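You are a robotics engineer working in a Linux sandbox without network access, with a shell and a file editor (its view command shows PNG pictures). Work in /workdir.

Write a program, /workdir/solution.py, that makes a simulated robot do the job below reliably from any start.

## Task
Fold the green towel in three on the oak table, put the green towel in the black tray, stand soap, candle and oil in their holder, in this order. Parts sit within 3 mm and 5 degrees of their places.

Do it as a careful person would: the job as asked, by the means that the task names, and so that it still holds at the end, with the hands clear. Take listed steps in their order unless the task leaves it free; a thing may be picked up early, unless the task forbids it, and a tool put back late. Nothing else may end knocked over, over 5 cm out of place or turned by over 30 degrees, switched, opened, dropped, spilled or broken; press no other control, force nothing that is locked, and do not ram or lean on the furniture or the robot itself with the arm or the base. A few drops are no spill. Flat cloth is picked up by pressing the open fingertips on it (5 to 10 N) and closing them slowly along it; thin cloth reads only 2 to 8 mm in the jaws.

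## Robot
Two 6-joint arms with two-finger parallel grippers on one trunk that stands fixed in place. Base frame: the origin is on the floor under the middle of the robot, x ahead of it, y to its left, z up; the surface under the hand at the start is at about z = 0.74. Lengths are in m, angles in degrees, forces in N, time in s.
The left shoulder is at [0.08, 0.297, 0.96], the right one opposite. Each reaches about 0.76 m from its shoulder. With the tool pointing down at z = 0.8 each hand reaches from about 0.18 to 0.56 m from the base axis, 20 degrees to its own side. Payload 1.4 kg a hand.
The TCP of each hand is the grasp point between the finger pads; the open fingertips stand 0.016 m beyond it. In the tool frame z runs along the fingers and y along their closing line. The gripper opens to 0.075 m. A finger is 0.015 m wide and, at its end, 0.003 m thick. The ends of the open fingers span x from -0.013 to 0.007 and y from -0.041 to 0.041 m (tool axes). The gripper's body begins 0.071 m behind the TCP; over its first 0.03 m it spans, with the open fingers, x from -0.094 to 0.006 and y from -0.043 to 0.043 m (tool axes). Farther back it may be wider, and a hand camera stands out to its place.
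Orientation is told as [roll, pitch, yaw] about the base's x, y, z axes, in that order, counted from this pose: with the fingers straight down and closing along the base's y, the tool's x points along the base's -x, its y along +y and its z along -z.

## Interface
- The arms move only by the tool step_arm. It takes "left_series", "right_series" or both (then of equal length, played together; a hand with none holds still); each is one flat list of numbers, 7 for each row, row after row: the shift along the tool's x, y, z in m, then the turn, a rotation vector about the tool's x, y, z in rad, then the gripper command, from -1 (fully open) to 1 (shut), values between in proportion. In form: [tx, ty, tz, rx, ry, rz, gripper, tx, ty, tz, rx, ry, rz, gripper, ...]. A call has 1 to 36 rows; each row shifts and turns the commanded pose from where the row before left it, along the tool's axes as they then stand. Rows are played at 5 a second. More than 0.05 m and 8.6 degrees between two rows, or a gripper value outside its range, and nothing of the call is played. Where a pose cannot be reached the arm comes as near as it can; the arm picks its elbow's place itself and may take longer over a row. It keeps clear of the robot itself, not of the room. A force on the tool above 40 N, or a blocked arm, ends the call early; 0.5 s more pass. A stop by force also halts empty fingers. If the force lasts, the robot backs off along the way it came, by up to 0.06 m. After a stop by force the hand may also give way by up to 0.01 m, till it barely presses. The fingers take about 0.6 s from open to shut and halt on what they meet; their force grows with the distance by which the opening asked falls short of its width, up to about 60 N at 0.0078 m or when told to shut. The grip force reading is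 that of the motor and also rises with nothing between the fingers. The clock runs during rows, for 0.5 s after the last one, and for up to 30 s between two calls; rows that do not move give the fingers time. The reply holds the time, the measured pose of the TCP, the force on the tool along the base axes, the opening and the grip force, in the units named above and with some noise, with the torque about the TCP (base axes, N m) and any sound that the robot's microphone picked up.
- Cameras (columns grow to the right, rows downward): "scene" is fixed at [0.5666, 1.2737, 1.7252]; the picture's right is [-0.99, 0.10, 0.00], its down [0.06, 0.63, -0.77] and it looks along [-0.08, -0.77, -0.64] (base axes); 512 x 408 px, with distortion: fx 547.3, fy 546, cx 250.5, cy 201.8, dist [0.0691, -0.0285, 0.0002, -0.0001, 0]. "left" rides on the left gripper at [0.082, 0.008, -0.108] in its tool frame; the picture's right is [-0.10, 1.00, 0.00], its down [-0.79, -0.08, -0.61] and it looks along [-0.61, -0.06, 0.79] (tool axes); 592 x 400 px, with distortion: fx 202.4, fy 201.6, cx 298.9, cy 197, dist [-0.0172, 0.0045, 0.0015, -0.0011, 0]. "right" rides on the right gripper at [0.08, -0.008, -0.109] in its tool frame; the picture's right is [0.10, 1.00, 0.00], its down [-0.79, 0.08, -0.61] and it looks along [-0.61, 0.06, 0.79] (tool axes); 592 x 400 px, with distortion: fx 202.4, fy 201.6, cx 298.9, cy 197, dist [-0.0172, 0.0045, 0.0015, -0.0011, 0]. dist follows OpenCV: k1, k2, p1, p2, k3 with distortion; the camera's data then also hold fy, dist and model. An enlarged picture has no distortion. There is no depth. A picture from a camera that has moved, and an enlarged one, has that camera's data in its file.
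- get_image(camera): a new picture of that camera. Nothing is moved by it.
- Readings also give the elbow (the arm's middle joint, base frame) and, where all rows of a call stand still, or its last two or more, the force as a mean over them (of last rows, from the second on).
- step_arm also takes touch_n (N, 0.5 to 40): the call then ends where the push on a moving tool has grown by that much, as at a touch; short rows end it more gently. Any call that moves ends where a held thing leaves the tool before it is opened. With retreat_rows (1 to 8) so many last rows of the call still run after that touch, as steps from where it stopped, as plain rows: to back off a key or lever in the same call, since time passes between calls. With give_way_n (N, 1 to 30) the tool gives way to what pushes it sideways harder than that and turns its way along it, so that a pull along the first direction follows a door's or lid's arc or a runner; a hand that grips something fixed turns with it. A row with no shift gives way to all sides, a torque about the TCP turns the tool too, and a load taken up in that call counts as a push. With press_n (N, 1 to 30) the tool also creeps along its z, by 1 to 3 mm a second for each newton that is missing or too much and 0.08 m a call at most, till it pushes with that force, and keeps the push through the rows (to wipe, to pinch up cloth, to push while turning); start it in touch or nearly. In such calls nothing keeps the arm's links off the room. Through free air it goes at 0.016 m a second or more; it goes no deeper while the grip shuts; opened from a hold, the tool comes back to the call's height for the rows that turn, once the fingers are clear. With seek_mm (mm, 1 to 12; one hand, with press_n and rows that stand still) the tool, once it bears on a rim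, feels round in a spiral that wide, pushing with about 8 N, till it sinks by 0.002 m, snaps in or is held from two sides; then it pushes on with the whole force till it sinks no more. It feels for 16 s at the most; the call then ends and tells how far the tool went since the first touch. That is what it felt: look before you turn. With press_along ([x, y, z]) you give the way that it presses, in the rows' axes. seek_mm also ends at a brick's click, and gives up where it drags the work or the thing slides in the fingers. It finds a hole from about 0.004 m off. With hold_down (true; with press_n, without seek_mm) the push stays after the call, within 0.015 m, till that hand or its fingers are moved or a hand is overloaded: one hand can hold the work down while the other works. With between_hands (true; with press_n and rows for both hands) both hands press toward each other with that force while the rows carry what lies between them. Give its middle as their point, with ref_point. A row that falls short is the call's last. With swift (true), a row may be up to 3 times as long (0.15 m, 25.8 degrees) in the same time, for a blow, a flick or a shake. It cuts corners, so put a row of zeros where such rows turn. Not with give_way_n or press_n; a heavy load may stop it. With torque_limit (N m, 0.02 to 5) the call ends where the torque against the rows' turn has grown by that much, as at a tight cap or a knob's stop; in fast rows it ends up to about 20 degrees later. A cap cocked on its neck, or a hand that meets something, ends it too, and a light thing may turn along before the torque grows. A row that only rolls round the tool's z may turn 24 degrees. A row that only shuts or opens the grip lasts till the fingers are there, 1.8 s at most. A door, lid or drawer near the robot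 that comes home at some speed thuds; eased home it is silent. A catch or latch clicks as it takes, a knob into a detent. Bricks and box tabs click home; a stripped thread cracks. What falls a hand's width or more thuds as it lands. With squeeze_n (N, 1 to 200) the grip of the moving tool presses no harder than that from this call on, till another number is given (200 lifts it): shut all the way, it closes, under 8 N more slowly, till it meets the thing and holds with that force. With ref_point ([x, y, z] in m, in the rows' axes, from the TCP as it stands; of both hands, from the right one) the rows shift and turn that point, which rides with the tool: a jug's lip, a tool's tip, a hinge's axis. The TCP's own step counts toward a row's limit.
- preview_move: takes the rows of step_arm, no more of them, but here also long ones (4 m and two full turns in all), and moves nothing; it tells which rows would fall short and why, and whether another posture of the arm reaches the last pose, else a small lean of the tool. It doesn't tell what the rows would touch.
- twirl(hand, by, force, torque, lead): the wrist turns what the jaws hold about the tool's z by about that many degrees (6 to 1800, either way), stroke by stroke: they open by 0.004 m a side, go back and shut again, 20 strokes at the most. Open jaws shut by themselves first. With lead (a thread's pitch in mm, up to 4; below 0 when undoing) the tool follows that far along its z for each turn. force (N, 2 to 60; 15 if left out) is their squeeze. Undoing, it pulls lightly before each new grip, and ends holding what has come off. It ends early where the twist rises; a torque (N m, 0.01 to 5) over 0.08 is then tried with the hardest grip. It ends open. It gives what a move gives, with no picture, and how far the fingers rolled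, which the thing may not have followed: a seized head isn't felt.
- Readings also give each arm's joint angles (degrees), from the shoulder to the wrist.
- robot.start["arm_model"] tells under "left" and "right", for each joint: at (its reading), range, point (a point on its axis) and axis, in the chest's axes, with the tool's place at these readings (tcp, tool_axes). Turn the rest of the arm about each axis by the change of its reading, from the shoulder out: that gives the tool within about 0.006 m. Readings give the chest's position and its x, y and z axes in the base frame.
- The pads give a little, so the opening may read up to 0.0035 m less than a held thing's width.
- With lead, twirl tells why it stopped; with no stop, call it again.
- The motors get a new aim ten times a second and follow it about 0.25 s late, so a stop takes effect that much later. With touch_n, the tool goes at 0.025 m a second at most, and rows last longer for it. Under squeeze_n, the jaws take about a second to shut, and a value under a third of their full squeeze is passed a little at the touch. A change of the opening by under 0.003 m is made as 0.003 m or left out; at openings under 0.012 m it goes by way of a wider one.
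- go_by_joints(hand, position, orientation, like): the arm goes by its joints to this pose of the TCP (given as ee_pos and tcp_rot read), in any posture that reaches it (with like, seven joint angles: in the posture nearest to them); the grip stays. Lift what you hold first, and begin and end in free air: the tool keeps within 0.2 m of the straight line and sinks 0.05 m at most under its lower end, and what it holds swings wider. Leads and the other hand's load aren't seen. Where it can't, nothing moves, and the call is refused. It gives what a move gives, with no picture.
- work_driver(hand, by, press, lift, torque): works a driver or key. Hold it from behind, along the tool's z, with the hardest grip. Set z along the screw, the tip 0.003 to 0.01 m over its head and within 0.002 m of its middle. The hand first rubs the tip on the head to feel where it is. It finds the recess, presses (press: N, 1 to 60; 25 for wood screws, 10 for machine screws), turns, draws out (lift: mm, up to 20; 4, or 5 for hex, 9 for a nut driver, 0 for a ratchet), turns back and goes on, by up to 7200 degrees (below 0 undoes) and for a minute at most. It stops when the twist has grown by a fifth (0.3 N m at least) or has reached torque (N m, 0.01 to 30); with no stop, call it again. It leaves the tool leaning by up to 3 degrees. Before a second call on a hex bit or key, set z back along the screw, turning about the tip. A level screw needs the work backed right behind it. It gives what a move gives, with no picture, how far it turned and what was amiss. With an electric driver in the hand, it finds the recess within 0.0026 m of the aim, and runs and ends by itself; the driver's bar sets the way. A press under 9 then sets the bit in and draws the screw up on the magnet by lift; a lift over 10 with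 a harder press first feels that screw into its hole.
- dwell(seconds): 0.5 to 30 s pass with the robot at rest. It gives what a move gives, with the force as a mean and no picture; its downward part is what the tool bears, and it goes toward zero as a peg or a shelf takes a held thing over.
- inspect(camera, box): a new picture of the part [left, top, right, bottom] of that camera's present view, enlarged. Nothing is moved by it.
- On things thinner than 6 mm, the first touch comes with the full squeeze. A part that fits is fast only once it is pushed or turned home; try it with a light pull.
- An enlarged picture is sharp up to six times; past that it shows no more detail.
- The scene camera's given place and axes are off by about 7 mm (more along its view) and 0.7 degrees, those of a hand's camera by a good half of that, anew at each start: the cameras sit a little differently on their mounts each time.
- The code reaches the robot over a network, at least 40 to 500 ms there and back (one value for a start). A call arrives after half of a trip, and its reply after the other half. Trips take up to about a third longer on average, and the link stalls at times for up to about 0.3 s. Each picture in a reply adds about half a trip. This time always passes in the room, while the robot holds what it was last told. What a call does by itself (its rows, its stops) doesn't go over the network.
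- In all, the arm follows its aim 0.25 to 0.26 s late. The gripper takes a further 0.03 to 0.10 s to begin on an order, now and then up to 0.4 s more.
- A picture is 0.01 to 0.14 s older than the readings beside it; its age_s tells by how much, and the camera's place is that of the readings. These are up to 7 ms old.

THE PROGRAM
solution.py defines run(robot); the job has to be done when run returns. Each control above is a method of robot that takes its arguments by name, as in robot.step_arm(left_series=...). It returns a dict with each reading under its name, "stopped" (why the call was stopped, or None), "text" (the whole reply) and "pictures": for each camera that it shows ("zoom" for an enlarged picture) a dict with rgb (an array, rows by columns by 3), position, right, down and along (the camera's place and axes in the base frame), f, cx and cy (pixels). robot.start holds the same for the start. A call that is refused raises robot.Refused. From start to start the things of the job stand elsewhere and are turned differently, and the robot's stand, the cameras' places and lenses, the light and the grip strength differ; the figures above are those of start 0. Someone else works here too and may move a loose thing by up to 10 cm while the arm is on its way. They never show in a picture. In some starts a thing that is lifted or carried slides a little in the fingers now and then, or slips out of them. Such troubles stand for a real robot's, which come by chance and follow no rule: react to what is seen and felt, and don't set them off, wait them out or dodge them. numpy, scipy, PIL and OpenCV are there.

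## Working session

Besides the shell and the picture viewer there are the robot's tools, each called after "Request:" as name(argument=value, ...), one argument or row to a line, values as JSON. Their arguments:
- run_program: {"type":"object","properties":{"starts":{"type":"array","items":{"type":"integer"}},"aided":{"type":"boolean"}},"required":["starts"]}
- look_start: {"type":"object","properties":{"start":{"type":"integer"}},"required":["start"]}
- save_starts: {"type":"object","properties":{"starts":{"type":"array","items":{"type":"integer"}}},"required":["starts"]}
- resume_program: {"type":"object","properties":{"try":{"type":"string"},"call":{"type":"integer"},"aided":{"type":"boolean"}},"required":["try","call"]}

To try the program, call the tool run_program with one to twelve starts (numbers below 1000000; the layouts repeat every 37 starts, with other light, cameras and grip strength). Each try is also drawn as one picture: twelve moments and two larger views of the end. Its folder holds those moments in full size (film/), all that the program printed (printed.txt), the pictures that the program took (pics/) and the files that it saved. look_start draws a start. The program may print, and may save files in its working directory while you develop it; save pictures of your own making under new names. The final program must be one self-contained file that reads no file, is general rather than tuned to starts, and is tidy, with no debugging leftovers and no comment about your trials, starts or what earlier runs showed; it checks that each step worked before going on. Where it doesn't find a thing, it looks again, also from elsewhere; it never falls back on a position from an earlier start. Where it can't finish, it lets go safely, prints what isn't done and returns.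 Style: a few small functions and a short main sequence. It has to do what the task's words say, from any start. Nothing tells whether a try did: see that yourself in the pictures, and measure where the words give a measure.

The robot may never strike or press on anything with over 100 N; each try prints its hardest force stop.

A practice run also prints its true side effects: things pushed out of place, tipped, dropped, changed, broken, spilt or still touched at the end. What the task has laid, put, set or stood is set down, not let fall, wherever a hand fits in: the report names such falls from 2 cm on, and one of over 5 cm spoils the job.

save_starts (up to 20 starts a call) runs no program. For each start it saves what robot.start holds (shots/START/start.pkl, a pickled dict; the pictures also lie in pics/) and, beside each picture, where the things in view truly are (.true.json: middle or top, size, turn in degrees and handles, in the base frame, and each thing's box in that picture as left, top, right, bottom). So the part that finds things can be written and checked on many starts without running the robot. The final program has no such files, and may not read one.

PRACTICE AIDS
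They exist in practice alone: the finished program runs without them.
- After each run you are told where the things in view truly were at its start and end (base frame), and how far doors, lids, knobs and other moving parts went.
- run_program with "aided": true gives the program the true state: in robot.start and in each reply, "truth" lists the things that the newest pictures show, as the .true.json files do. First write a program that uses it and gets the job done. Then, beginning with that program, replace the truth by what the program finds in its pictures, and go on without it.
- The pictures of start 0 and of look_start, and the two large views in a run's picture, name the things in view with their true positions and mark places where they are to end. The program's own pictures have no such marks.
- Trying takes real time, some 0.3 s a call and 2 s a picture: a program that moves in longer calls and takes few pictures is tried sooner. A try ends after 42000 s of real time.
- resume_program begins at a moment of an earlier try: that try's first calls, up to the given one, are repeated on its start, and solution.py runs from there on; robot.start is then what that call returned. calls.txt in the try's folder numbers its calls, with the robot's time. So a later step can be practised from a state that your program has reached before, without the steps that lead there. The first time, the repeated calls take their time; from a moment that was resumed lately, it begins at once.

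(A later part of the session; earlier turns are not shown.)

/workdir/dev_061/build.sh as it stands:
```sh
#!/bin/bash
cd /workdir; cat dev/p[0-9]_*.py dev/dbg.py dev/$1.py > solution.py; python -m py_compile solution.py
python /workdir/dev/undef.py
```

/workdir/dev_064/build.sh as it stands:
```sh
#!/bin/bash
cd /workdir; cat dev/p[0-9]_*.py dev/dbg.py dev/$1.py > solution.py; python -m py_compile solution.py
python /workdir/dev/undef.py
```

```bash
cd /workdir; cat dev/p1_arm.py
```

```text
# ---------------------------------------------------------------- cameras and arms

TIP, WIDEST = 0.016, 0.075
CAMERA_PLACE = np.array([0.081, 0.0, -0.109])
DECK, POSTS = np.array([0.17, 0.44, 0.872]), np.array([[0.06, 0.3], [0.0, 0.0], [0.06, -0.3]])
ELBOW_ROOM = 0.012
USUAL_SAG = rad([0.3, 0.25, 0.6, 0.3])


class Camera:
    """Takes pictures and gives them their calibrated pose."""

    def __init__(self, robot, name, leeway):
        self.robot, self.name = robot, name
        self.leeway, self.errors = leeway, np.zeros(len(leeway))
        self.first = pose_of_picture(robot.start["pictures"][name])
        self.gains = white_balance(robot.start["pictures"][name])

    def look(self):
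        return self.view_of(self.robot.get_image(camera=self.name)["pictures"][self.name])

    def zoom(self, view, points):
        """An enlarged picture of the part of the present view that holds some points."""
        pixels = np.clip(view.pixels(points), 0, view.size - 1)
        half = (view.size - 1) / 2 * np.clip((np.ptp(pixels, axis=0) / view.size).max(), 1 / 6, 1)
        middle = np.clip((pixels.min(0) + pixels.max(0)) / 2, half, view.size - 1 - half)
        reply = self.robot.inspect(camera=self.name, box=[int(v) for v in np.r_[middle - half, middle + half]])
        return self.view_of(reply["pictures"]["zoom"], view)

    def view_of(self, picture, whole=None):
        view = View(picture, self.gains)
        view.source, view.lens = self, (whole or view).stated
        view.T = self.camera_pose(view)
        return view


class SceneCamera(Camera):
    def __init__(self, robot):
        super().__init__(robot, "scene", np.r_[0.007, 0.007, 0.012, rad([0.7, 0.7, 0.7, 1.5])])

    def camera_pose(self, view):
        return upright(0, self.errors[6]) @ self.first @ motion(self.errors) @ inverse(self.first) @ view.stated


def gravity_loads(q):
    """How hard gravity turns the four joints that carry the hand, each on a scale of about one."""
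    pitch = q[1] + q[2] + q[3] + FOREARM_KINK - np.pi
    hand = -0.8 * np.sin(pitch) - 0.1 * np.cos(pitch)
    fore = np.sin(q[1] + q[2]) + 0.35 * hand
    return np.array([np.sin(q[1]) + 0.6 * fore, fore, hand, -np.sin(q[4]) * np.cos(pitch)])


def hand_parts(width):
    """The two fingers and the body of the gripper, as corners of convex shapes in the tool frame."""
    finger = np.array([[x, width / 2 + y, z] for z, xs, thick in (
        (TIP, (-0.011, 0.005), 0.003), (-0.04, (-0.025, 0.011), 0.017), (-0.064, (-0.03, 0.011), 0.021))
        for x in xs for y in (0, thick)])
    return finger, finger * [1, -1, 1], np.array(list(product((-0.094, 0.01), (-0.043, 0.043), (-0.067, -0.1))))


CAMERA_BODY = np.array(list(product((0.064, 0.1), (-0.024, 0.024), (-0.095, -0.13))))
ENVELOPE = np.vstack([list(product(np.linspace(*xs, 4), np.linspace(-half, half, 5), zs)) for xs, half, zs in (
    ((-0.011, 0.005), 0.039, [TIP]), ((-0.018, 0.008), 0.046, [-0.012]), ((-0.088, 0.01), 0.062, [-0.047, -0.079]),
    ((0.065, 0.096), 0.008, [-0.112, -0.135]), ((-0.061, -0.027), 0.017, [-0.13, -0.16, -0.19]))])


@lru_cache(None)
def hand_faces(width):
    return [ConvexHull(part).equations for part in hand_parts(width) + (CAMERA_BODY,)]


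def clearance(T, width, points):
    """How far a hand with this opening keeps from some points."""
    local = apply(inverse(T), points)
    return min((local @ faces[:, :3].T + faces[:, 3]).max(1).min(initial=1.0) for faces in hand_faces(round(width, 3)))


def lowest_point(T):
    return apply(T, np.vstack(hand_parts(WIDEST) + (CAMERA_BODY,)))[:, 2].min()


class Arm(Camera):
    """An arm with its hand camera. Its errors are those of the joints, their sag, the camera and the shoulder."""

    def __init__(self, robot, name):
        super().__init__(robot, name, np.r_[rad([1.0] * 3 + [2.0] * 3), rad([0.3] * 4), [0.005] * 3, rad([0.4] * 3),
                                            [0.002] * 3, rad([0.4, 0.9, 0.3])])
        self.side = 1 if name == "left" else -1
        self.shoulder = np.array([0.06, 0.3 * self.side, 0.96])
        self.opening, self.other, self.wall = WIDEST, None, pose([2.0, 0, 0])
        self.take(robot.start)
        self.mount = inverse(self.read) @ self.first

    def take(self, reply):
        axes = Rotation.from_euler("xyz", reply[self.name + "_tcp_rot"], degrees=True).as_matrix() @ DOWN
        self.read = pose(reply[self.name + "_ee_pos"], axes)
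        self.width = reply[self.name + "_grip_width"]

    def slip(self, q):
        return self.errors[:6] + np.r_[0, (USUAL_SAG + self.errors[6:10]) * gravity_loads(q), 0]

    def stand(self):
        return pose(self.shoulder) @ motion(self.errors[16:]) @ pose(-self.shoulder)

    def to_true(self, read):
        q = joints_for(self.shoulder, read)[0]
        return self.stand() @ pose_for(self.shoulder, q + self.slip(q))

    def to_read(self, T):
        q = joints_for(self.shoulder, inverse(self.stand()) @ T)[0]
        return pose_for(self.shoulder, q - self.slip(q))

    @property
    def T(self):
        return self.to_true(self.read)

    @property
    def tip(self):
        return apply(self.T, TIP * UP)

    def hand_pose(self, view):
        return self.to_true(view.lens @ inverse(self.mount))

    def camera_pose(self, view):
        on_mount = pose(CAMERA_PLACE) @ motion(self.errors[10:16]) @ pose(-CAMERA_PLACE) @ self.mount
        return self.hand_pose(view) @ on_mount @ inverse(view.lens) @ view.stated

    def view_of(self, picture, whole=None):
        view = super().view_of(picture, whole)
        view.hand = self.hand_pose(view)
        view.hidden = np.any([view.cover(apply(view.hand, part), view.f[0] / 60) for part in hand_parts(self.width)], 0)
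        return view

    def slack(self, T):
        return joints_for(self.shoulder, T, self.errors[:6])[1]

    def within_range(self, read):
        """A pose as read, leant outward about the fingertips or else bent, as far as the joints' ranges ask."""
        tip, axis = pose(apply(read, TIP * UP)), heading(self.bearing(read[:3, 3]) - np.pi / 2)
        leant = (tip @ pose(0, turn(lean * axis)) @ inverse(tip) @ read for lean in rad(np.arange(0, 15, 0.5)))
        bent = pose_for(self.shoulder, np.clip(joints_for(self.shoulder, read)[0], *JOINT_RANGE))
        return next((T for T in leant if joints_for(self.shoulder, T)[1] >= 0), bent)

    def bearing(self, point):
        return azimuth(point - self.shoulder)

    def nearer(self, point, reach):
        """The shift toward the shoulder that brings a point within some reach."""
        return min(reach - norm((point - self.shoulder)[:2]), 0) * heading(self.bearing(point))

    def balls(self, T):
        """Balls (x, y, z, radius) that enclose the arm in a pose."""
        q = joints_for(self.shoulder, T)[0]
        out = heading(q[0])
        elbow = self.shoulder + (0.02 + UPPER_ARM * np.sin(q[1])) * out + UPPER_ARM * np.cos(q[1]) * UP
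        wrist = elbow + FOREARM * (np.sin(q[1] + q[2]) * out + np.cos(q[1] + q[2]) * UP)
        links = np.vstack([np.linspace(self.shoulder, elbow, 5), np.linspace(elbow, wrist, 6)[1:]])
        hand = apply(T, [WRIST, [-0.044, 0, -0.1], [-0.005, 0, -0.045], [0, 0, 0], [0.03, 0, -0.12], CAMERA_PLACE])
        motor = hand[0] + 0.06 * np.cross(unit(hand[0] - wrist), heading(q[0] + np.pi / 2))
        return np.column_stack([np.vstack([links, motor, hand]), [0.045] * 8 + [0.052, 0.055, 0.045, 0.045, 0.062, 0.042, 0.025, 0.025, 0.034]])

    def reaches(self, T, slack=8):
        """Whether a pose lies well within the joints' ranges and keeps the hand off the wall and the robot's body."""
        if self.slack(T) < slack or apply(inverse(self.wall) @ T, ENVELOPE)[:, 0].max() > 0:
            return False
        hand = apply(self.to_read(T), ENVELOPE)
        return (np.abs(hand) > DECK).any(1).all() and distance.cdist(hand[:, :2], POSTS).min() > 0.07

    def off_wall(self, T):
        """A pose, drawn back till the whole arm is on this side of the wall."""
        balls = np.vstack([self.balls(T), np.pad(apply(T, ENVELOPE), ((0, 0), (0, 1)))])
        return shifted(T, -(apply(inverse(self.wall), balls[:, :3])[:, 0] + balls[:, 3]).max(initial=0) * self.wall[:3, 0])

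    def allows(self, T, slack=8, room=ELBOW_ROOM):
        """Whether it reaches a pose clear of the other arm, as that stands now."""
        return self.reaches(T, slack) and gap_between({self: T, self.other: self.other.T}) > room

    def eased(self, T):
        """A pose, or else the nearest one farther out or farther to the arm's own side that it allows."""
        out, aside = heading(self.bearing(T[:3, 3])), np.array([0.0, self.side, 0.0])
        steps = sorted(product(np.arange(0, 0.11, 0.02), repeat=2), key=sum)
        return next((U for U in (shifted(T, a * out + b * aside) for a, b in steps) if self.allows(U, 2)), T)

    def leaning(self, point, yaw=None, least=0, slack=8):
        """The pose with the fingertips at a point, leaning out or in no more than it must; None out of reach."""
        toward = self.bearing(point)
        for tilt in rad(np.r_[least:125:2, -2:-40:-2]):
            T = pose(point, tool(toward if yaw is None else yaw, tilt, toward)) @ pose(-TIP * UP)
            if self.slack(T) >= slack:
                return T
        return None

    def raised(self, T, height):
        """A pose lifted till the whole hand is above a height, leaning outward where the reach asks for it."""
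        axis, least = heading(self.bearing(T[:3, 3]) - np.pi / 2), min(self.slack(T), 6)
        leant = [pose(T[:3, 3], turn(lean * axis) @ T[:3, :3]) for lean in rad(range(0, 60, 3))]
        lifted = (shifted(U, max(height - lowest_point(U), 0) * UP) for U in leant)
        return next((U for U in lifted if self.slack(U) >= least - 0.01), shifted(T, max(height - lowest_point(T), 0) * UP))

    def parked(self):
        return self.leaning(self.shoulder + 0.25 * heading(self.side * rad(100)) + 0.05 * UP, least=16)

    def arc(self, T, start=None, count=12):
        """Poses on the way to a pose on which all joints turn evenly."""
        a, b = (joints_for(self.shoulder, end)[0] for end in (self.T if start is None else start, T))
        return [pose_for(self.shoulder, q) for q in np.linspace(a, b, count + 1)[1:]]


def gap_between(poses):
    """How far the two arms keep from each other in the given poses."""
    a, b = (arm.balls(arm.to_read(T)) for arm, T in poses.items())
    return float((np.linalg.norm(a[:, None, :3] - b[:, :3], axis=-1) - a[:, None, 3] - b[:, 3]).min())


# ---------------------------------------------------------------- motion

def play(rows, **options):
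    """Play rows of (pose as read, opening) for one arm or both; returns why it stopped early, or None."""
    last = {arm: arm.read for arm in rows}
    for first in range(0, len(next(iter(rows.values()))), 36):
        series = {arm: [] for arm in rows}
        for arm in rows:
            for T, arm.opening in rows[arm][first:first + 36]:
                series[arm] += [*apply(inverse(last[arm]), T[:3, 3]), *turn_between(last[arm], T),
                                np.clip(1 - 2 * arm.opening / WIDEST, -1, 1)]
                last[arm] = T
        try:
            reply = arm.robot.step_arm(**{a.name + "_series": [float(v) for v in series[a]] for a in rows}, **options)
        except arm.robot.Refused as refusal:
            raise Failed(f"a move was refused: {refusal}")
        for arm in rows:
            arm.take(reply)
        if reply["stopped"]:
            return reply["stopped"]
    return None


def rows_along(paths, step, rest):
    """Rows that take arms in step through lists of true poses, and then let them rest."""
    stations = {arm: [arm.read] + [arm.to_read(T) for T in path] for arm, path in paths.items()}
    lengths = np.max([[max(norm(b[:3, 3] - a[:3, 3]) / step, norm(turn_between(a, b)) / min(0.13, 5 * step), 1e-6)
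                       for a, b in zip(poses, poses[1:])] for poses in stations.values()], axis=0)
    marks = np.r_[0, np.cumsum(lengths)]
    places = np.interp(np.linspace(0, marks[-1], int(marks[-1]) + 2)[1:], marks, np.arange(len(marks)))
    rows, last = {arm: [] for arm in paths}, {arm: arm.read for arm in paths}
    for place in np.r_[places, [places[-1]] * rest]:
        i = min(int(place), len(lengths) - 1)
        now = {arm: arm.within_range(arm.off_wall(blend(poses[i], poses[i + 1], place - i))) for arm, poses in stations.items()}
        parts = 1 + int(max(max(norm((T - last[arm])[:3, 3]) / 0.049, norm(turn_between(T, last[arm])) / 0.148) for arm, T in now.items()))
        for arm, T in now.items():
            rows[arm] += [(blend(last[arm], T, (part + 1) / parts), arm.opening) for part in range(parts)]
        last = now
    return rows


def move(paths, step=0.04, rest=0):
    """Take one arm, or both in step, through lists of true poses, by rows no longer than step."""
    for _ in range(2):
        stopped = play(rows_along(paths, step, rest))
        if stopped:
            raise Failed("a move was stopped: " + stopped)
        paths = {arm: path[-1:] for arm, path in paths.items()}
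        short = max(norm((arm.T - path[0])[:3, 3]) for arm, path in paths.items())
        if not 0.03 < short < 0.09:
            break
        log('OFF', round(short, 3)) #D
    if short > 0.03:
        raise Failed("a hand did not get where it was sent")


def settle(arm, T, within=0.001):
    """Go straight to a nearby pose, and make up for what the soft joints fall short by, unless something is in the way."""
    gaps = [np.inf]
    for _ in range(4):
        move({arm: [T]}, step=0.02, rest=1)
        gaps.append(norm((arm.T - T)[:3, 3]))
        if not within < gaps[-1] < max(0.7 * gaps[-2], 0.003):
            return


def set_jaws(arms, opening, rows=4, **options):
    return play({arm: [(arm.read, value) for value in np.linspace(min(arm.width, WIDEST), opening, rows + 1)[1:]]
                 for arm in arms}, **options)


def press(arms, force, openings, wiggle=0.0):
    """Let hands sink straight down till they bear on something with a force, while the jaws take some openings."""
    rows = {arm: [(shifted(arm.read, wiggle * (i < 9) * heading(1.4 * i)) @ pose([0.0006 * (i % 2 == 0), 0, 0]), value)
                  for i, value in enumerate(openings)] for arm in arms}
    return play(rows, press_n=force, press_along=[float(v) for v in -unit(sum(arm.T[2, :3] for arm in arms))])
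```

```bash
cd /workdir; cat dev/p4_cell.py; cat dev/p3_calib.py; dev/build.sh x26
```

```text
# ---------------------------------------------------------------- the work place

CLEAR = TABLE + 0.13
TRUNK = rectangle(2 * DECK, DECK[2] - 0.01), np.vstack([ring(0.04, DECK[2]), ring(0.04, 1.45)])


class Cell:
    """The robot and what it knows of the things on the table."""

    def __init__(self, robot):
        self.robot = robot
        self.left, self.right = self.arms = Arm(robot, "left"), Arm(robot, "right")
        self.left.other, self.right.other = self.right, self.left
        self.scene = SceneCamera(robot)
        self.things, self.lane, self.heap = new_things(), None, np.zeros((0, 3))
        self.folded, self.homes = False, {}
        self.items = [self.things[name] for name in ITEMS]
        self.table, self.tray, self.holder = (self.things[name] for name in ("table", "tray", "holder"))
        self.seated = self.holder.load

    def obstacles(self, *left_out):
        return np.vstack([thing.skin for thing in self.things.values() if thing not in left_out + (self.table,)])


def way_to(arm, T):
    """Poses that lead up from the table, across above all things, and down to a pose."""
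    start = arm.raised(arm.T, CLEAR)
    return [start] + [arm.eased(arm.raised(station, CLEAR)) for station in arm.arc(arm.raised(T, CLEAR), start)] + [T]


def travel(goals, rest=0):
    move({arm: way_to(arm, T) for arm, T in goals.items()}, step=0.045, rest=rest)


def park(*arms):
    """Take arms out of the way, first apart if they stand close together."""
    if len(arms) == 2 and gap_between({arm: arm.T for arm in arms}) < 0.03:
        move({arm: [shifted(arm.T, [0, 0.035 * arm.side, 0.005])] for arm in arms})
    goals = {arm: arm.parked() for arm in arms if norm(arm.T[:3, 3] - arm.parked()[:3, 3]) > 0.03}
    if goals:
        travel(goals)


def look_down(arm, point, height=0.32):
    """Take a hand over a point of the table, or as near to that as it can, and look at the point."""
    toward = arm.bearing(point)
    for back, aside, lower in sorted(product(np.arange(-0.1, 0.4, 0.03), np.arange(0, 0.2, 0.03), (0, 0.04, 0.08, 0.12)), key=norm):
        place = at(point, TABLE + height - lower) - back * heading(toward) + [0, aside * arm.side, 0]
        T = looking_at(at(point, TABLE), place, toward)
        if arm.allows(T) and all(arm.allows(U, -20, 0.035) for U in arm.arc(T)[-5:]):
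            travel({arm: T}, rest=1)
            return arm.look()
    raise Failed(f"the {arm.name} hand finds no place to look from")


def surroundings(thing, border):
    return (thing.points[:, None] + ring(border, 0, count=8)).reshape(-1, 3)


def hidden_by_robot(cell, view):
    """The pixels of a view that the robot itself may take up."""
    image = view.hidden.astype(np.uint8)
    for part in TRUNK if view.source is cell.scene else ():
        image |= view.cover(part)
    for arm in cell.arms:
        balls = arm.balls(arm.T)[:10 if arm is view.source else None]
        for ball in balls[apply(inverse(view.T), balls[:, :3])[:, 2] > 0.1]:
            middle = np.clip(view.pixels(ball[:3]), -1e4, 1e4).astype(int).tolist()
            cv2.circle(image, middle, int(ball[3] * view.scale(ball[:3])), 1, -1)
    return image > 0


def hidden_by_items(cell, thing, view, border):
    """The pixels of a view in which items may stand before a thing."""
    hidden, eye = np.zeros_like(view.hidden), view.T[:3, 3]
    for item in cell.items:
        before = thing is cell.holder or norm(item.middle - eye) < norm(thing.middle - eye)
        if before and apply(inverse(view.T), item.middle)[2] > 0:
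            hidden |= view.cover(item.points, border * view.scale(item.middle))
    return hidden


def close_view(cell, camera, thing, border=0.03):
    """An enlarged view of a thing, without the parts that the arms or other items hide."""
    view = camera.zoom(camera.look(), surroundings(thing, border))
    view.hidden = hidden_by_robot(cell, view) | hidden_by_items(cell, thing, view, 0.003)
    return view


def spot(cell, thing, view):
    return {"tray": spot_tray, "holder": spot_holder}.get(thing.name, spot_item)(thing, view, cell.table)


def scene_views(cell, view):
    """The scene camera's view and enlarged parts of it that cover the table, each with the whole view."""
    yield view, view
    for y, x in product((0.4, 0.05, -0.35), (-0.17, 0.17)):
        yield cell.scene.zoom(view, apply(cell.table.T, rectangle((0.42, 0.46), 0.03, (x, y)))), view


def nearest_arm(cell, point):
    return min(cell.arms, key=lambda arm: norm(point - arm.shoulder))


def hand_views(cell, first):
    """Views of the whole table from the hands' cameras, beginning at a point."""
    points = apply(cell.table.T, list(product((-0.24, -0.06, 0.12), (0.35, 0.0, -0.35), [0.0])))
    for point in [first] + sorted(points, key=lambda point: norm(point - first)):
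        arm = nearest_arm(cell, point)
        park(arm.other)
        yield (look_down(arm, point),) * 2


def find(cell, thing, overview, roughly):
    """Look for a thing with the scene camera, then with the hands' cameras; returns a close view that it matches well enough."""
    before, large = thing.T, thing is cell.tray
    for part, whole in chain(scene_views(cell, overview), hand_views(cell, (cell.table if before is None else thing).middle)):
        part.hidden = hidden_by_robot(cell, part)
        if spot(cell, thing, part):
            close = whole.source.zoom(whole, surroundings(thing, 0.04))
            close.hidden = hidden_by_robot(cell, close)
            share = sharpen(thing, close)
            shown = sample(~close.hidden, close.pixels(thing.skin)).mean()
            log('find', thing.name, whole.source.name, round(share, 2), round(shown, 2)); dump(cell, 'find', close, thing) #D
            if (roughly or share >= LEAST_MATCH[thing.name]) and shown > (0.45 if large else 0.8):
                park(*cell.arms)
                return close
        thing.T = before
    raise Failed(f"the {thing.name} is not to be seen")


def survey(cell, things, roughly=False):
    """Find some things, with the arms out of the way; returns a view of each."""
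    park(*cell.arms)
    overview = cell.scene.look()
    return {thing: find(cell, thing, overview, roughly) for thing in things}


def survey_all(cell):
    """Find the table and all things on it; returns a view of each."""
    park(*cell.arms)
    view = cell.scene.look()
    view.hidden = hidden_by_robot(cell, view)
    cell.table.T = best_rectangle(view, cell.table, view.mask("wood") * 0.5, rad(np.arange(-60, 61, 2)), 0.012)[1]
    refine(cell.table, [view], (0.03, 0.015, 0.008))
    cell.left.wall = cell.right.wall = cell.table.T @ pose([TABLE_SIZE[0] / 2, 0, 0])
    return {cell.table: view, **survey(cell, [cell.tray, cell.holder] + cell.items)}


def tour(cell, arm):
    """Views of the things from many poses of one hand."""
    views = []
    for T in tour_poses(arm, cell.things):
        travel({arm: T}, rest=1)
        views.append(arm.look())
    park(arm)
    return views


def get_bearings(cell, again):
    """Find all things, and calibrate the arms and cameras on them while none of them moves."""
    for camera in (*cell.arms, cell.scene) if again else ():
        camera.errors, cell.holder.T = 0 * camera.errors, None
    misfit = calibrate(survey_all(cell), [tour(cell, arm) for arm in cell.arms], cell.things)
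    places = {thing: thing.middle for thing in [cell.tray, cell.holder] + cell.items[:2]}
    survey_all(cell)
    log("misfit", misfit, [round(1000 * norm(thing.middle - place)) for thing, place in places.items()]) #D
    if misfit > 1 or any(norm(thing.middle - place) > 0.012 for thing, place in places.items()):
        raise Failed("the cameras' views do not agree")


# ---------------------------------------------------------------- calibration

FINGERTIPS = np.array([[0.004, -0.0397, TIP], [0.004, 0.0397, TIP]])


def colour_blot(thing, view):
    """Middle of the patch of a thing's colour near where it is expected, if that shows whole; else None."""
    expected, area = thing.blot(view)
    spoilt = ndimage.binary_dilation(view.hidden, border_value=1)
    for pixels in blobs(view.mask(thing.name), max(0.5 * area, 25)):
        middle, size = hull_middle(pixels)
        if norm(middle - expected) < 0.05 * view.scale(thing.middle) + 0.12 * view.f[0] and 0.6 < size / area < 1.4:
            return None if spoilt[tuple(pixels.astype(int).T[::-1])].any() else middle
    return None


def adjust(views, things, errors_in, trust=1.0):
    """Fit the calibration of the views' cameras and the things' places so that errors_in(view) gets small."""
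    sources = list(dict.fromkeys(view.source for view in views))
    places = [thing.T for thing in things]
    leeway = np.concatenate([source.leeway for source in sources] + [[0.03, 0.03, 0.2]] * len(things))

    def errors(x, chosen=views):
        values = x * leeway
        for source in sources:
            source.errors, values = np.split(values, [len(source.leeway)])
        for thing, T, (dx, dy, yaw) in zip(things, places, values.reshape(-1, 3)):
            thing.T = T @ upright([dx, dy, 0], yaw)
        for view in chosen:
            view.T = view.source.camera_pose(view)
        return np.concatenate([errors_in(view) for view in chosen])

    x = np.concatenate([source.errors / source.leeway for source in sources] + [np.zeros(3 * len(things))])
    for softness in (8, 3, 1, 1):
        now = errors(x)
        slopes = np.column_stack([(errors(x + 0.01 * step) - now) / 0.01 for step in np.eye(len(x))])
        change = np.zeros(len(x))
        for _ in range(6):
            weighed = trust * slopes.T / (1 + ((now + slopes @ change) / softness) ** 2)
            change = np.linalg.solve(weighed @ slopes + np.eye(len(x)), -weighed @ now - x)
        x += change
    return errors(x)


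def fingertip_pixels(views):
    """Where the two open fingertips show in a hand's camera: the ends of what stays dark in all its views."""
    found = []
    for expected in views[0].pixels(apply(views[0].hand, FINGERTIPS)):
        window = expected + np.stack(np.meshgrid(*[np.arange(-16, 16.1, 0.25)] * 2), -1)
        light = np.percentile([sample(view.rgb[..., 0], window) for view in views], 80, axis=0)
        finger = blobs(light <= np.percentile(light, [5, 70]).mean(), 1)[0]
        found.append(expected - 16 + finger[finger[:, 1] < finger[:, 1].min() + 6].mean(0) / 4)
    return np.array(found)


def calibrate(sightings, tours, things):
    """Calibrate arms and cameras from views of resting things: by patches of colour first, then by edges."""
    marks, views = [things["soap"], things["candle"]], list(chain(sightings.values(), *tours))
    blots = {view: [(thing, colour_blot(thing, view)) for thing in marks] for view in views}
    tips = {tour[0]: fingertip_pixels(tour) for tour in tours}

    def tip_errors(view):
        return (view.pixels(apply(view.source.hand_pose(view), FINGERTIPS)) - tips[view]).ravel() if view in tips else []

    def blot_errors(view):
        return np.r_[tip_errors(view), np.ravel([(thing.blot(view)[0] - middle) / (0.003 * view.f[0])
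                                                 for thing, middle in blots[view] if middle is not None])]

    def edge_errors(view):
        return np.concatenate([np.tile(tip_errors(view), 10)] + [
            ((view.pixels(apply(thing.T, points)) - found) * normals).sum(1)[strength > 0.9]
            / (0.002 * view.f[0] + 0.1 * reach * view.scale(thing.middle))
            for thing, points, found, normals, strength in matches[view]])

    flat = {thing: view.pixels(thing.T[:3, 3]) for thing, view in sightings.items()}
    adjust(views, marks, blot_errors)
    for reach, newcomer in ((0.03, things["tray"]), (0.012, None), (0.009, things["holder"]), (0.005, None)):
        if newcomer:
            newcomer.T = pose(sightings[newcomer].on_plane(flat[newcomer]), newcomer.T[:3, :3])
            marks.append(newcomer)
        matches = {view: [(thing, *edge_matches(thing, view, reach)) for thing in marks] for view in views}
        errors = adjust(views, marks, edge_errors, trust=0.1)
    return float(np.median(np.abs(errors)))


def in_clear_view(arm, T, points):
    """Which points the hand's camera would see beyond the fingers in a tool pose."""
    local = apply(inverse(T @ arm.mount), points)
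    x, y = (local[:, :2] / np.maximum(local[:, 2:], 1e-3)).T
    return (np.abs(x) < 1.25) & (y > -0.85) & (y < -0.2 + 0.45 * np.maximum(np.abs(x) - 0.3, 0))


def looking_at(point, place, yaw):
    """The tool pose at a place from which the hand's camera has a point in its clear view."""
    axes = tool(yaw)
    for _ in range(3):
        now, wanted = axes @ unit([-0.2, 0, 1]), unit(point - place - axes @ CAMERA_PLACE)
        axes = turn(np.cross(now, wanted)) @ axes
    return pose(place, axes)


def roomy(arm, T, table):
    """Whether a hand that looks about in this pose keeps well away from all things, the robot and the wall."""
    hand = arm.balls(T)[10:]
    return (arm.reaches(T) and (hand[:, 2] - hand[:, 3]).min() > 0.87 and arm.side * T[1, 3] > -0.15
            and apply(inverse(table.T), hand[:, :3])[:, 0].max() < 0.26)


def tour_poses(arm, things, count=10):
    """Widely differing poses over the table from which the hand's camera sees many of the marks."""
    random, choices = np.random.default_rng(0), []
    marks = np.array([things[name].middle for name in ("soap", "candle", "holder", "tray")])
    for _ in range(2500):
        place = random.uniform([0.22, -0.15, 0.91], [0.62, 0.5, 1.12]) * [1, arm.side, 1]
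        T = looking_at(random.dirichlet([0.7] * 4) @ marks, place, arm.bearing(place) + random.uniform(-1.9, 1.9))
        seen = in_clear_view(arm, T, marks)
        if T[2, 2] < -0.4 and seen[:2].any() and roomy(arm, T, things["table"]):
            choices.append((min(seen.sum(), 3), joints_for(arm.shoulder, T)[0]))
    if len(choices) < count:
        raise Failed(f"the {arm.name} hand's camera cannot see enough of the things")
    choices = [q for _, q in sorted(choices, key=lambda entry: -entry[0])[:max(100, len(choices) // 2)]]
    scaled = np.array(choices) * [1.5, 1, 1, 1, 1.5, 0.7]
    chosen, order = [0], [joints_for(arm.shoulder, arm.T)[0]]
    while len(chosen) < count:
        chosen.append(int(np.linalg.norm(scaled[:, None] - scaled[chosen], axis=-1).min(1).argmax()))
    while chosen:
        order.append(choices[chosen.pop(int(np.argmin([np.abs(choices[i] - order[-1]).max() for i in chosen])))])
    return [pose_for(arm.shoulder, q) for q in order[1:]]
```

Request:
run_program(
  starts=[2022,5319,209,204,65],
  aided=true,
)

```text
start 2022: the program ran to its end; ended at 178 s after 113 calls; force stops 0; side effects: none; picture: runs/067_start2022/film.png
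truly, at the start (base frame, m): green towel middle [0.46, 0.047, 0.766], its own corners [[0.345, 0.109, 0.748], [0.44, 0.112, 0.743], [0.586, -0.03, 0.743], [0.456, 0.113, 0.747]], 20% lying open; oak table top [0.485, 0.07, 0.74], turned 90.0 degrees; guest tray top [0.352, -0.344, 0.745], turned -95.0 degrees; stone holder middle [0.45, 0.545, 0.755], turned 66.0 degrees; guest soap middle [0.367, 0.377, 0.77], turned -162.0 degrees; votive candle middle [0.289, 0.521, 0.767], turned 123.0 degrees; bath oil middle [0.2, 0.476, 0.782], turned 176.0 degrees
truly, at the end (base frame, m): green towel middle [0.46, 0.047, 0.766], its own corners [[0.345, 0.109, 0.748], [0.44, 0.112, 0.743], [0.586, -0.03, 0.743], [0.456, 0.113, 0.747]], 20% lying open; guest tray top [0.352, -0.344, 0.745], turned -95.0 degrees; stone holder middle [0.45, 0.545, 0.755], turned 66.0 degrees; guest soap middle [0.367, 0.377, 0.77], turned -162.0 degrees; votive candle middle [0.289, 0.521, 0.767], turned 123.0 degrees; bath oil middle [0.2, 0.476, 0.782], turned 176.0 degrees

start 5319: the program ran to its end; ended at 215 s after 152 calls; force stops 0; side effects: none; picture: runs/067_start5319/film.png
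truly, at the start (base frame, m): green towel middle [0.514, -0.077, 0.768], its own corners [[0.439, 0.024, 0.748], [0.53, -0.015, 0.743], [0.614, -0.188, 0.743], [0.525, -0.015, 0.761]], 18% lying open; guest tray top [0.5, -0.436, 0.745], turned -100.0 degrees; stone holder middle [0.47, 0.228, 0.755], turned 43.0 degrees; guest soap middle [0.278, 0.403, 0.77], turned -136.0 degrees; votive candle middle [0.387, 0.372, 0.767], turned -126.0 degrees; bath oil middle [0.314, 0.278, 0.782], turned 146.0 degrees; black tray middle [0.5, -0.436, 0.751], turned -100.0 degrees
truly, at the end (base frame, m): green towel middle [0.514, -0.077, 0.768], its own corners [[0.439, 0.024, 0.748], [0.53, -0.015, 0.743], [0.614, -0.188, 0.743], [0.525, -0.015, 0.761]], 18% lying open; guest tray top [0.5, -0.436, 0.745], turned -100.0 degrees; stone holder middle [0.47, 0.228, 0.755], turned 43.0 degrees; guest soap middle [0.278, 0.403, 0.77], turned -136.0 degrees; votive candle middle [0.387, 0.372, 0.767], turned -126.0 degrees; bath oil middle [0.314, 0.278, 0.782], turned 146.0 degrees

start 209: the program ran to its end; ended at 230 s after 177 calls; force stops 0; side effects: none; picture: runs/067_start209/film.png
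truly, at the start (base frame, m): green towel middle [0.46, 0.047, 0.766], its own corners [[0.345, 0.109, 0.748], [0.44, 0.112, 0.743], [0.586, -0.03, 0.743], [0.456, 0.113, 0.747]], 20% lying open; oak table top [0.485, 0.07, 0.74], turned 90.0 degrees; guest tray top [0.352, -0.344, 0.745], turned -95.0 degrees; stone holder middle [0.45, 0.545, 0.755], turned 66.0 degrees; guest soap middle [0.367, 0.377, 0.77], turned -162.0 degrees; votive candle middle [0.289, 0.521, 0.767], turned 123.0 degrees; bath oil middle [0.2, 0.476, 0.782], turned 176.0 degrees; black tray middle [0.352, -0.344, 0.751], turned -95.0 degrees
truly, at the end (base frame, m): green towel middle [0.46, 0.047, 0.766], its own corners [[0.345, 0.109, 0.748], [0.44, 0.112, 0.743], [0.586, -0.03, 0.743], [0.456, 0.113, 0.747]], 20% lying open; guest tray top [0.352, -0.344, 0.745], turned -95.0 degrees; stone holder middle [0.45, 0.545, 0.755], turned 66.0 degrees; guest soap middle [0.367, 0.377, 0.77], turned -162.0 degrees; votive candle middle [0.289, 0.521, 0.767], turned 123.0 degrees; bath oil middle [0.2, 0.476, 0.782], turned 176.0 degrees

start 204: the program ran to its end; ended at 97 s after 40 calls; force stops 0; side effects: none; picture: runs/067_start204/film.png
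truly, at the start (base frame, m): green towel middle [0.542, 0.024, 0.771], its own corners [[0.433, 0.098, 0.744], [0.535, 0.091, 0.743], [0.67, -0.049, 0.743], [0.543, 0.086, 0.761]], 18% lying open; guest tray top [0.411, -0.373, 0.745], turned -69.0 degrees; stone holder middle [0.498, 0.361, 0.755], turned 26.0 degrees; guest soap middle [0.306, 0.487, 0.77], turned 32.0 degrees; votive candle middle [0.403, 0.526, 0.767], turned 161.0 degrees; bath oil middle [0.297, 0.278, 0.782], turned 68.0 degrees; black tray middle [0.411, -0.373, 0.751], turned -69.0 degrees
truly, at the end (base frame, m): green towel middle [0.542, 0.024, 0.771], its own corners [[0.433, 0.098, 0.744], [0.535, 0.091, 0.743], [0.67, -0.049, 0.743], [0.543, 0.086, 0.761]], 18% lying open; guest tray top [0.411, -0.373, 0.745], turned -69.0 degrees; stone holder middle [0.498, 0.361, 0.755], turned 26.0 degrees; guest soap middle [0.306, 0.487, 0.77], turned 32.0 degrees; votive candle middle [0.403, 0.526, 0.767], turned 161.0 degrees; bath oil middle [0.297, 0.278, 0.782], turned 68.0 degrees; black tray middle [0.411, -0.373, 0.751], turned -69.0 degrees
EXC

start 65: the program ran to its end; ended at 215 s after 130 calls; force stops 0; side effects: none; picture: runs/067_start65/film.png
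truly, at the start (base frame, m): green towel middle [0.514, -0.077, 0.768], its own corners [[0.439, 0.024, 0.748], [0.53, -0.015, 0.743], [0.614, -0.188, 0.743], [0.525, -0.015, 0.761]], 18% lying open; oak table top [0.535, -0.08, 0.74], turned 90.0 degrees; guest tray top [0.5, -0.436, 0.745], turned -100.0 degrees; stone holder middle [0.47, 0.228, 0.755], turned 43.0 degrees; guest soap middle [0.278, 0.403, 0.77], turned -136.0 degrees; votive candle middle [0.386, 0.372, 0.767], turned -126.0 degrees; bath oil middle [0.314, 0.278, 0.782], turned 146.0 degrees
truly, at the end (base frame, m): green towel middle [0.514, -0.077, 0.768], its own corners [[0.439, 0.024, 0.748], [0.53, -0.015, 0.743], [0.614, -0.188, 0.743], [0.525, -0.015, 0.761]], 18% lying open; guest tray top [0.5, -0.436, 0.745], turned -100.0 degrees; stone holder middle [0.47, 0.228, 0.755], turned 43.0 degrees; guest soap middle [0.278, 0.403, 0.77], turned -136.0 degrees; votive candle middle [0.386, 0.372, 0.767], turned -126.0 degrees; bath oil middle [0.314, 0.278, 0.782], turned 146.0 degrees
```

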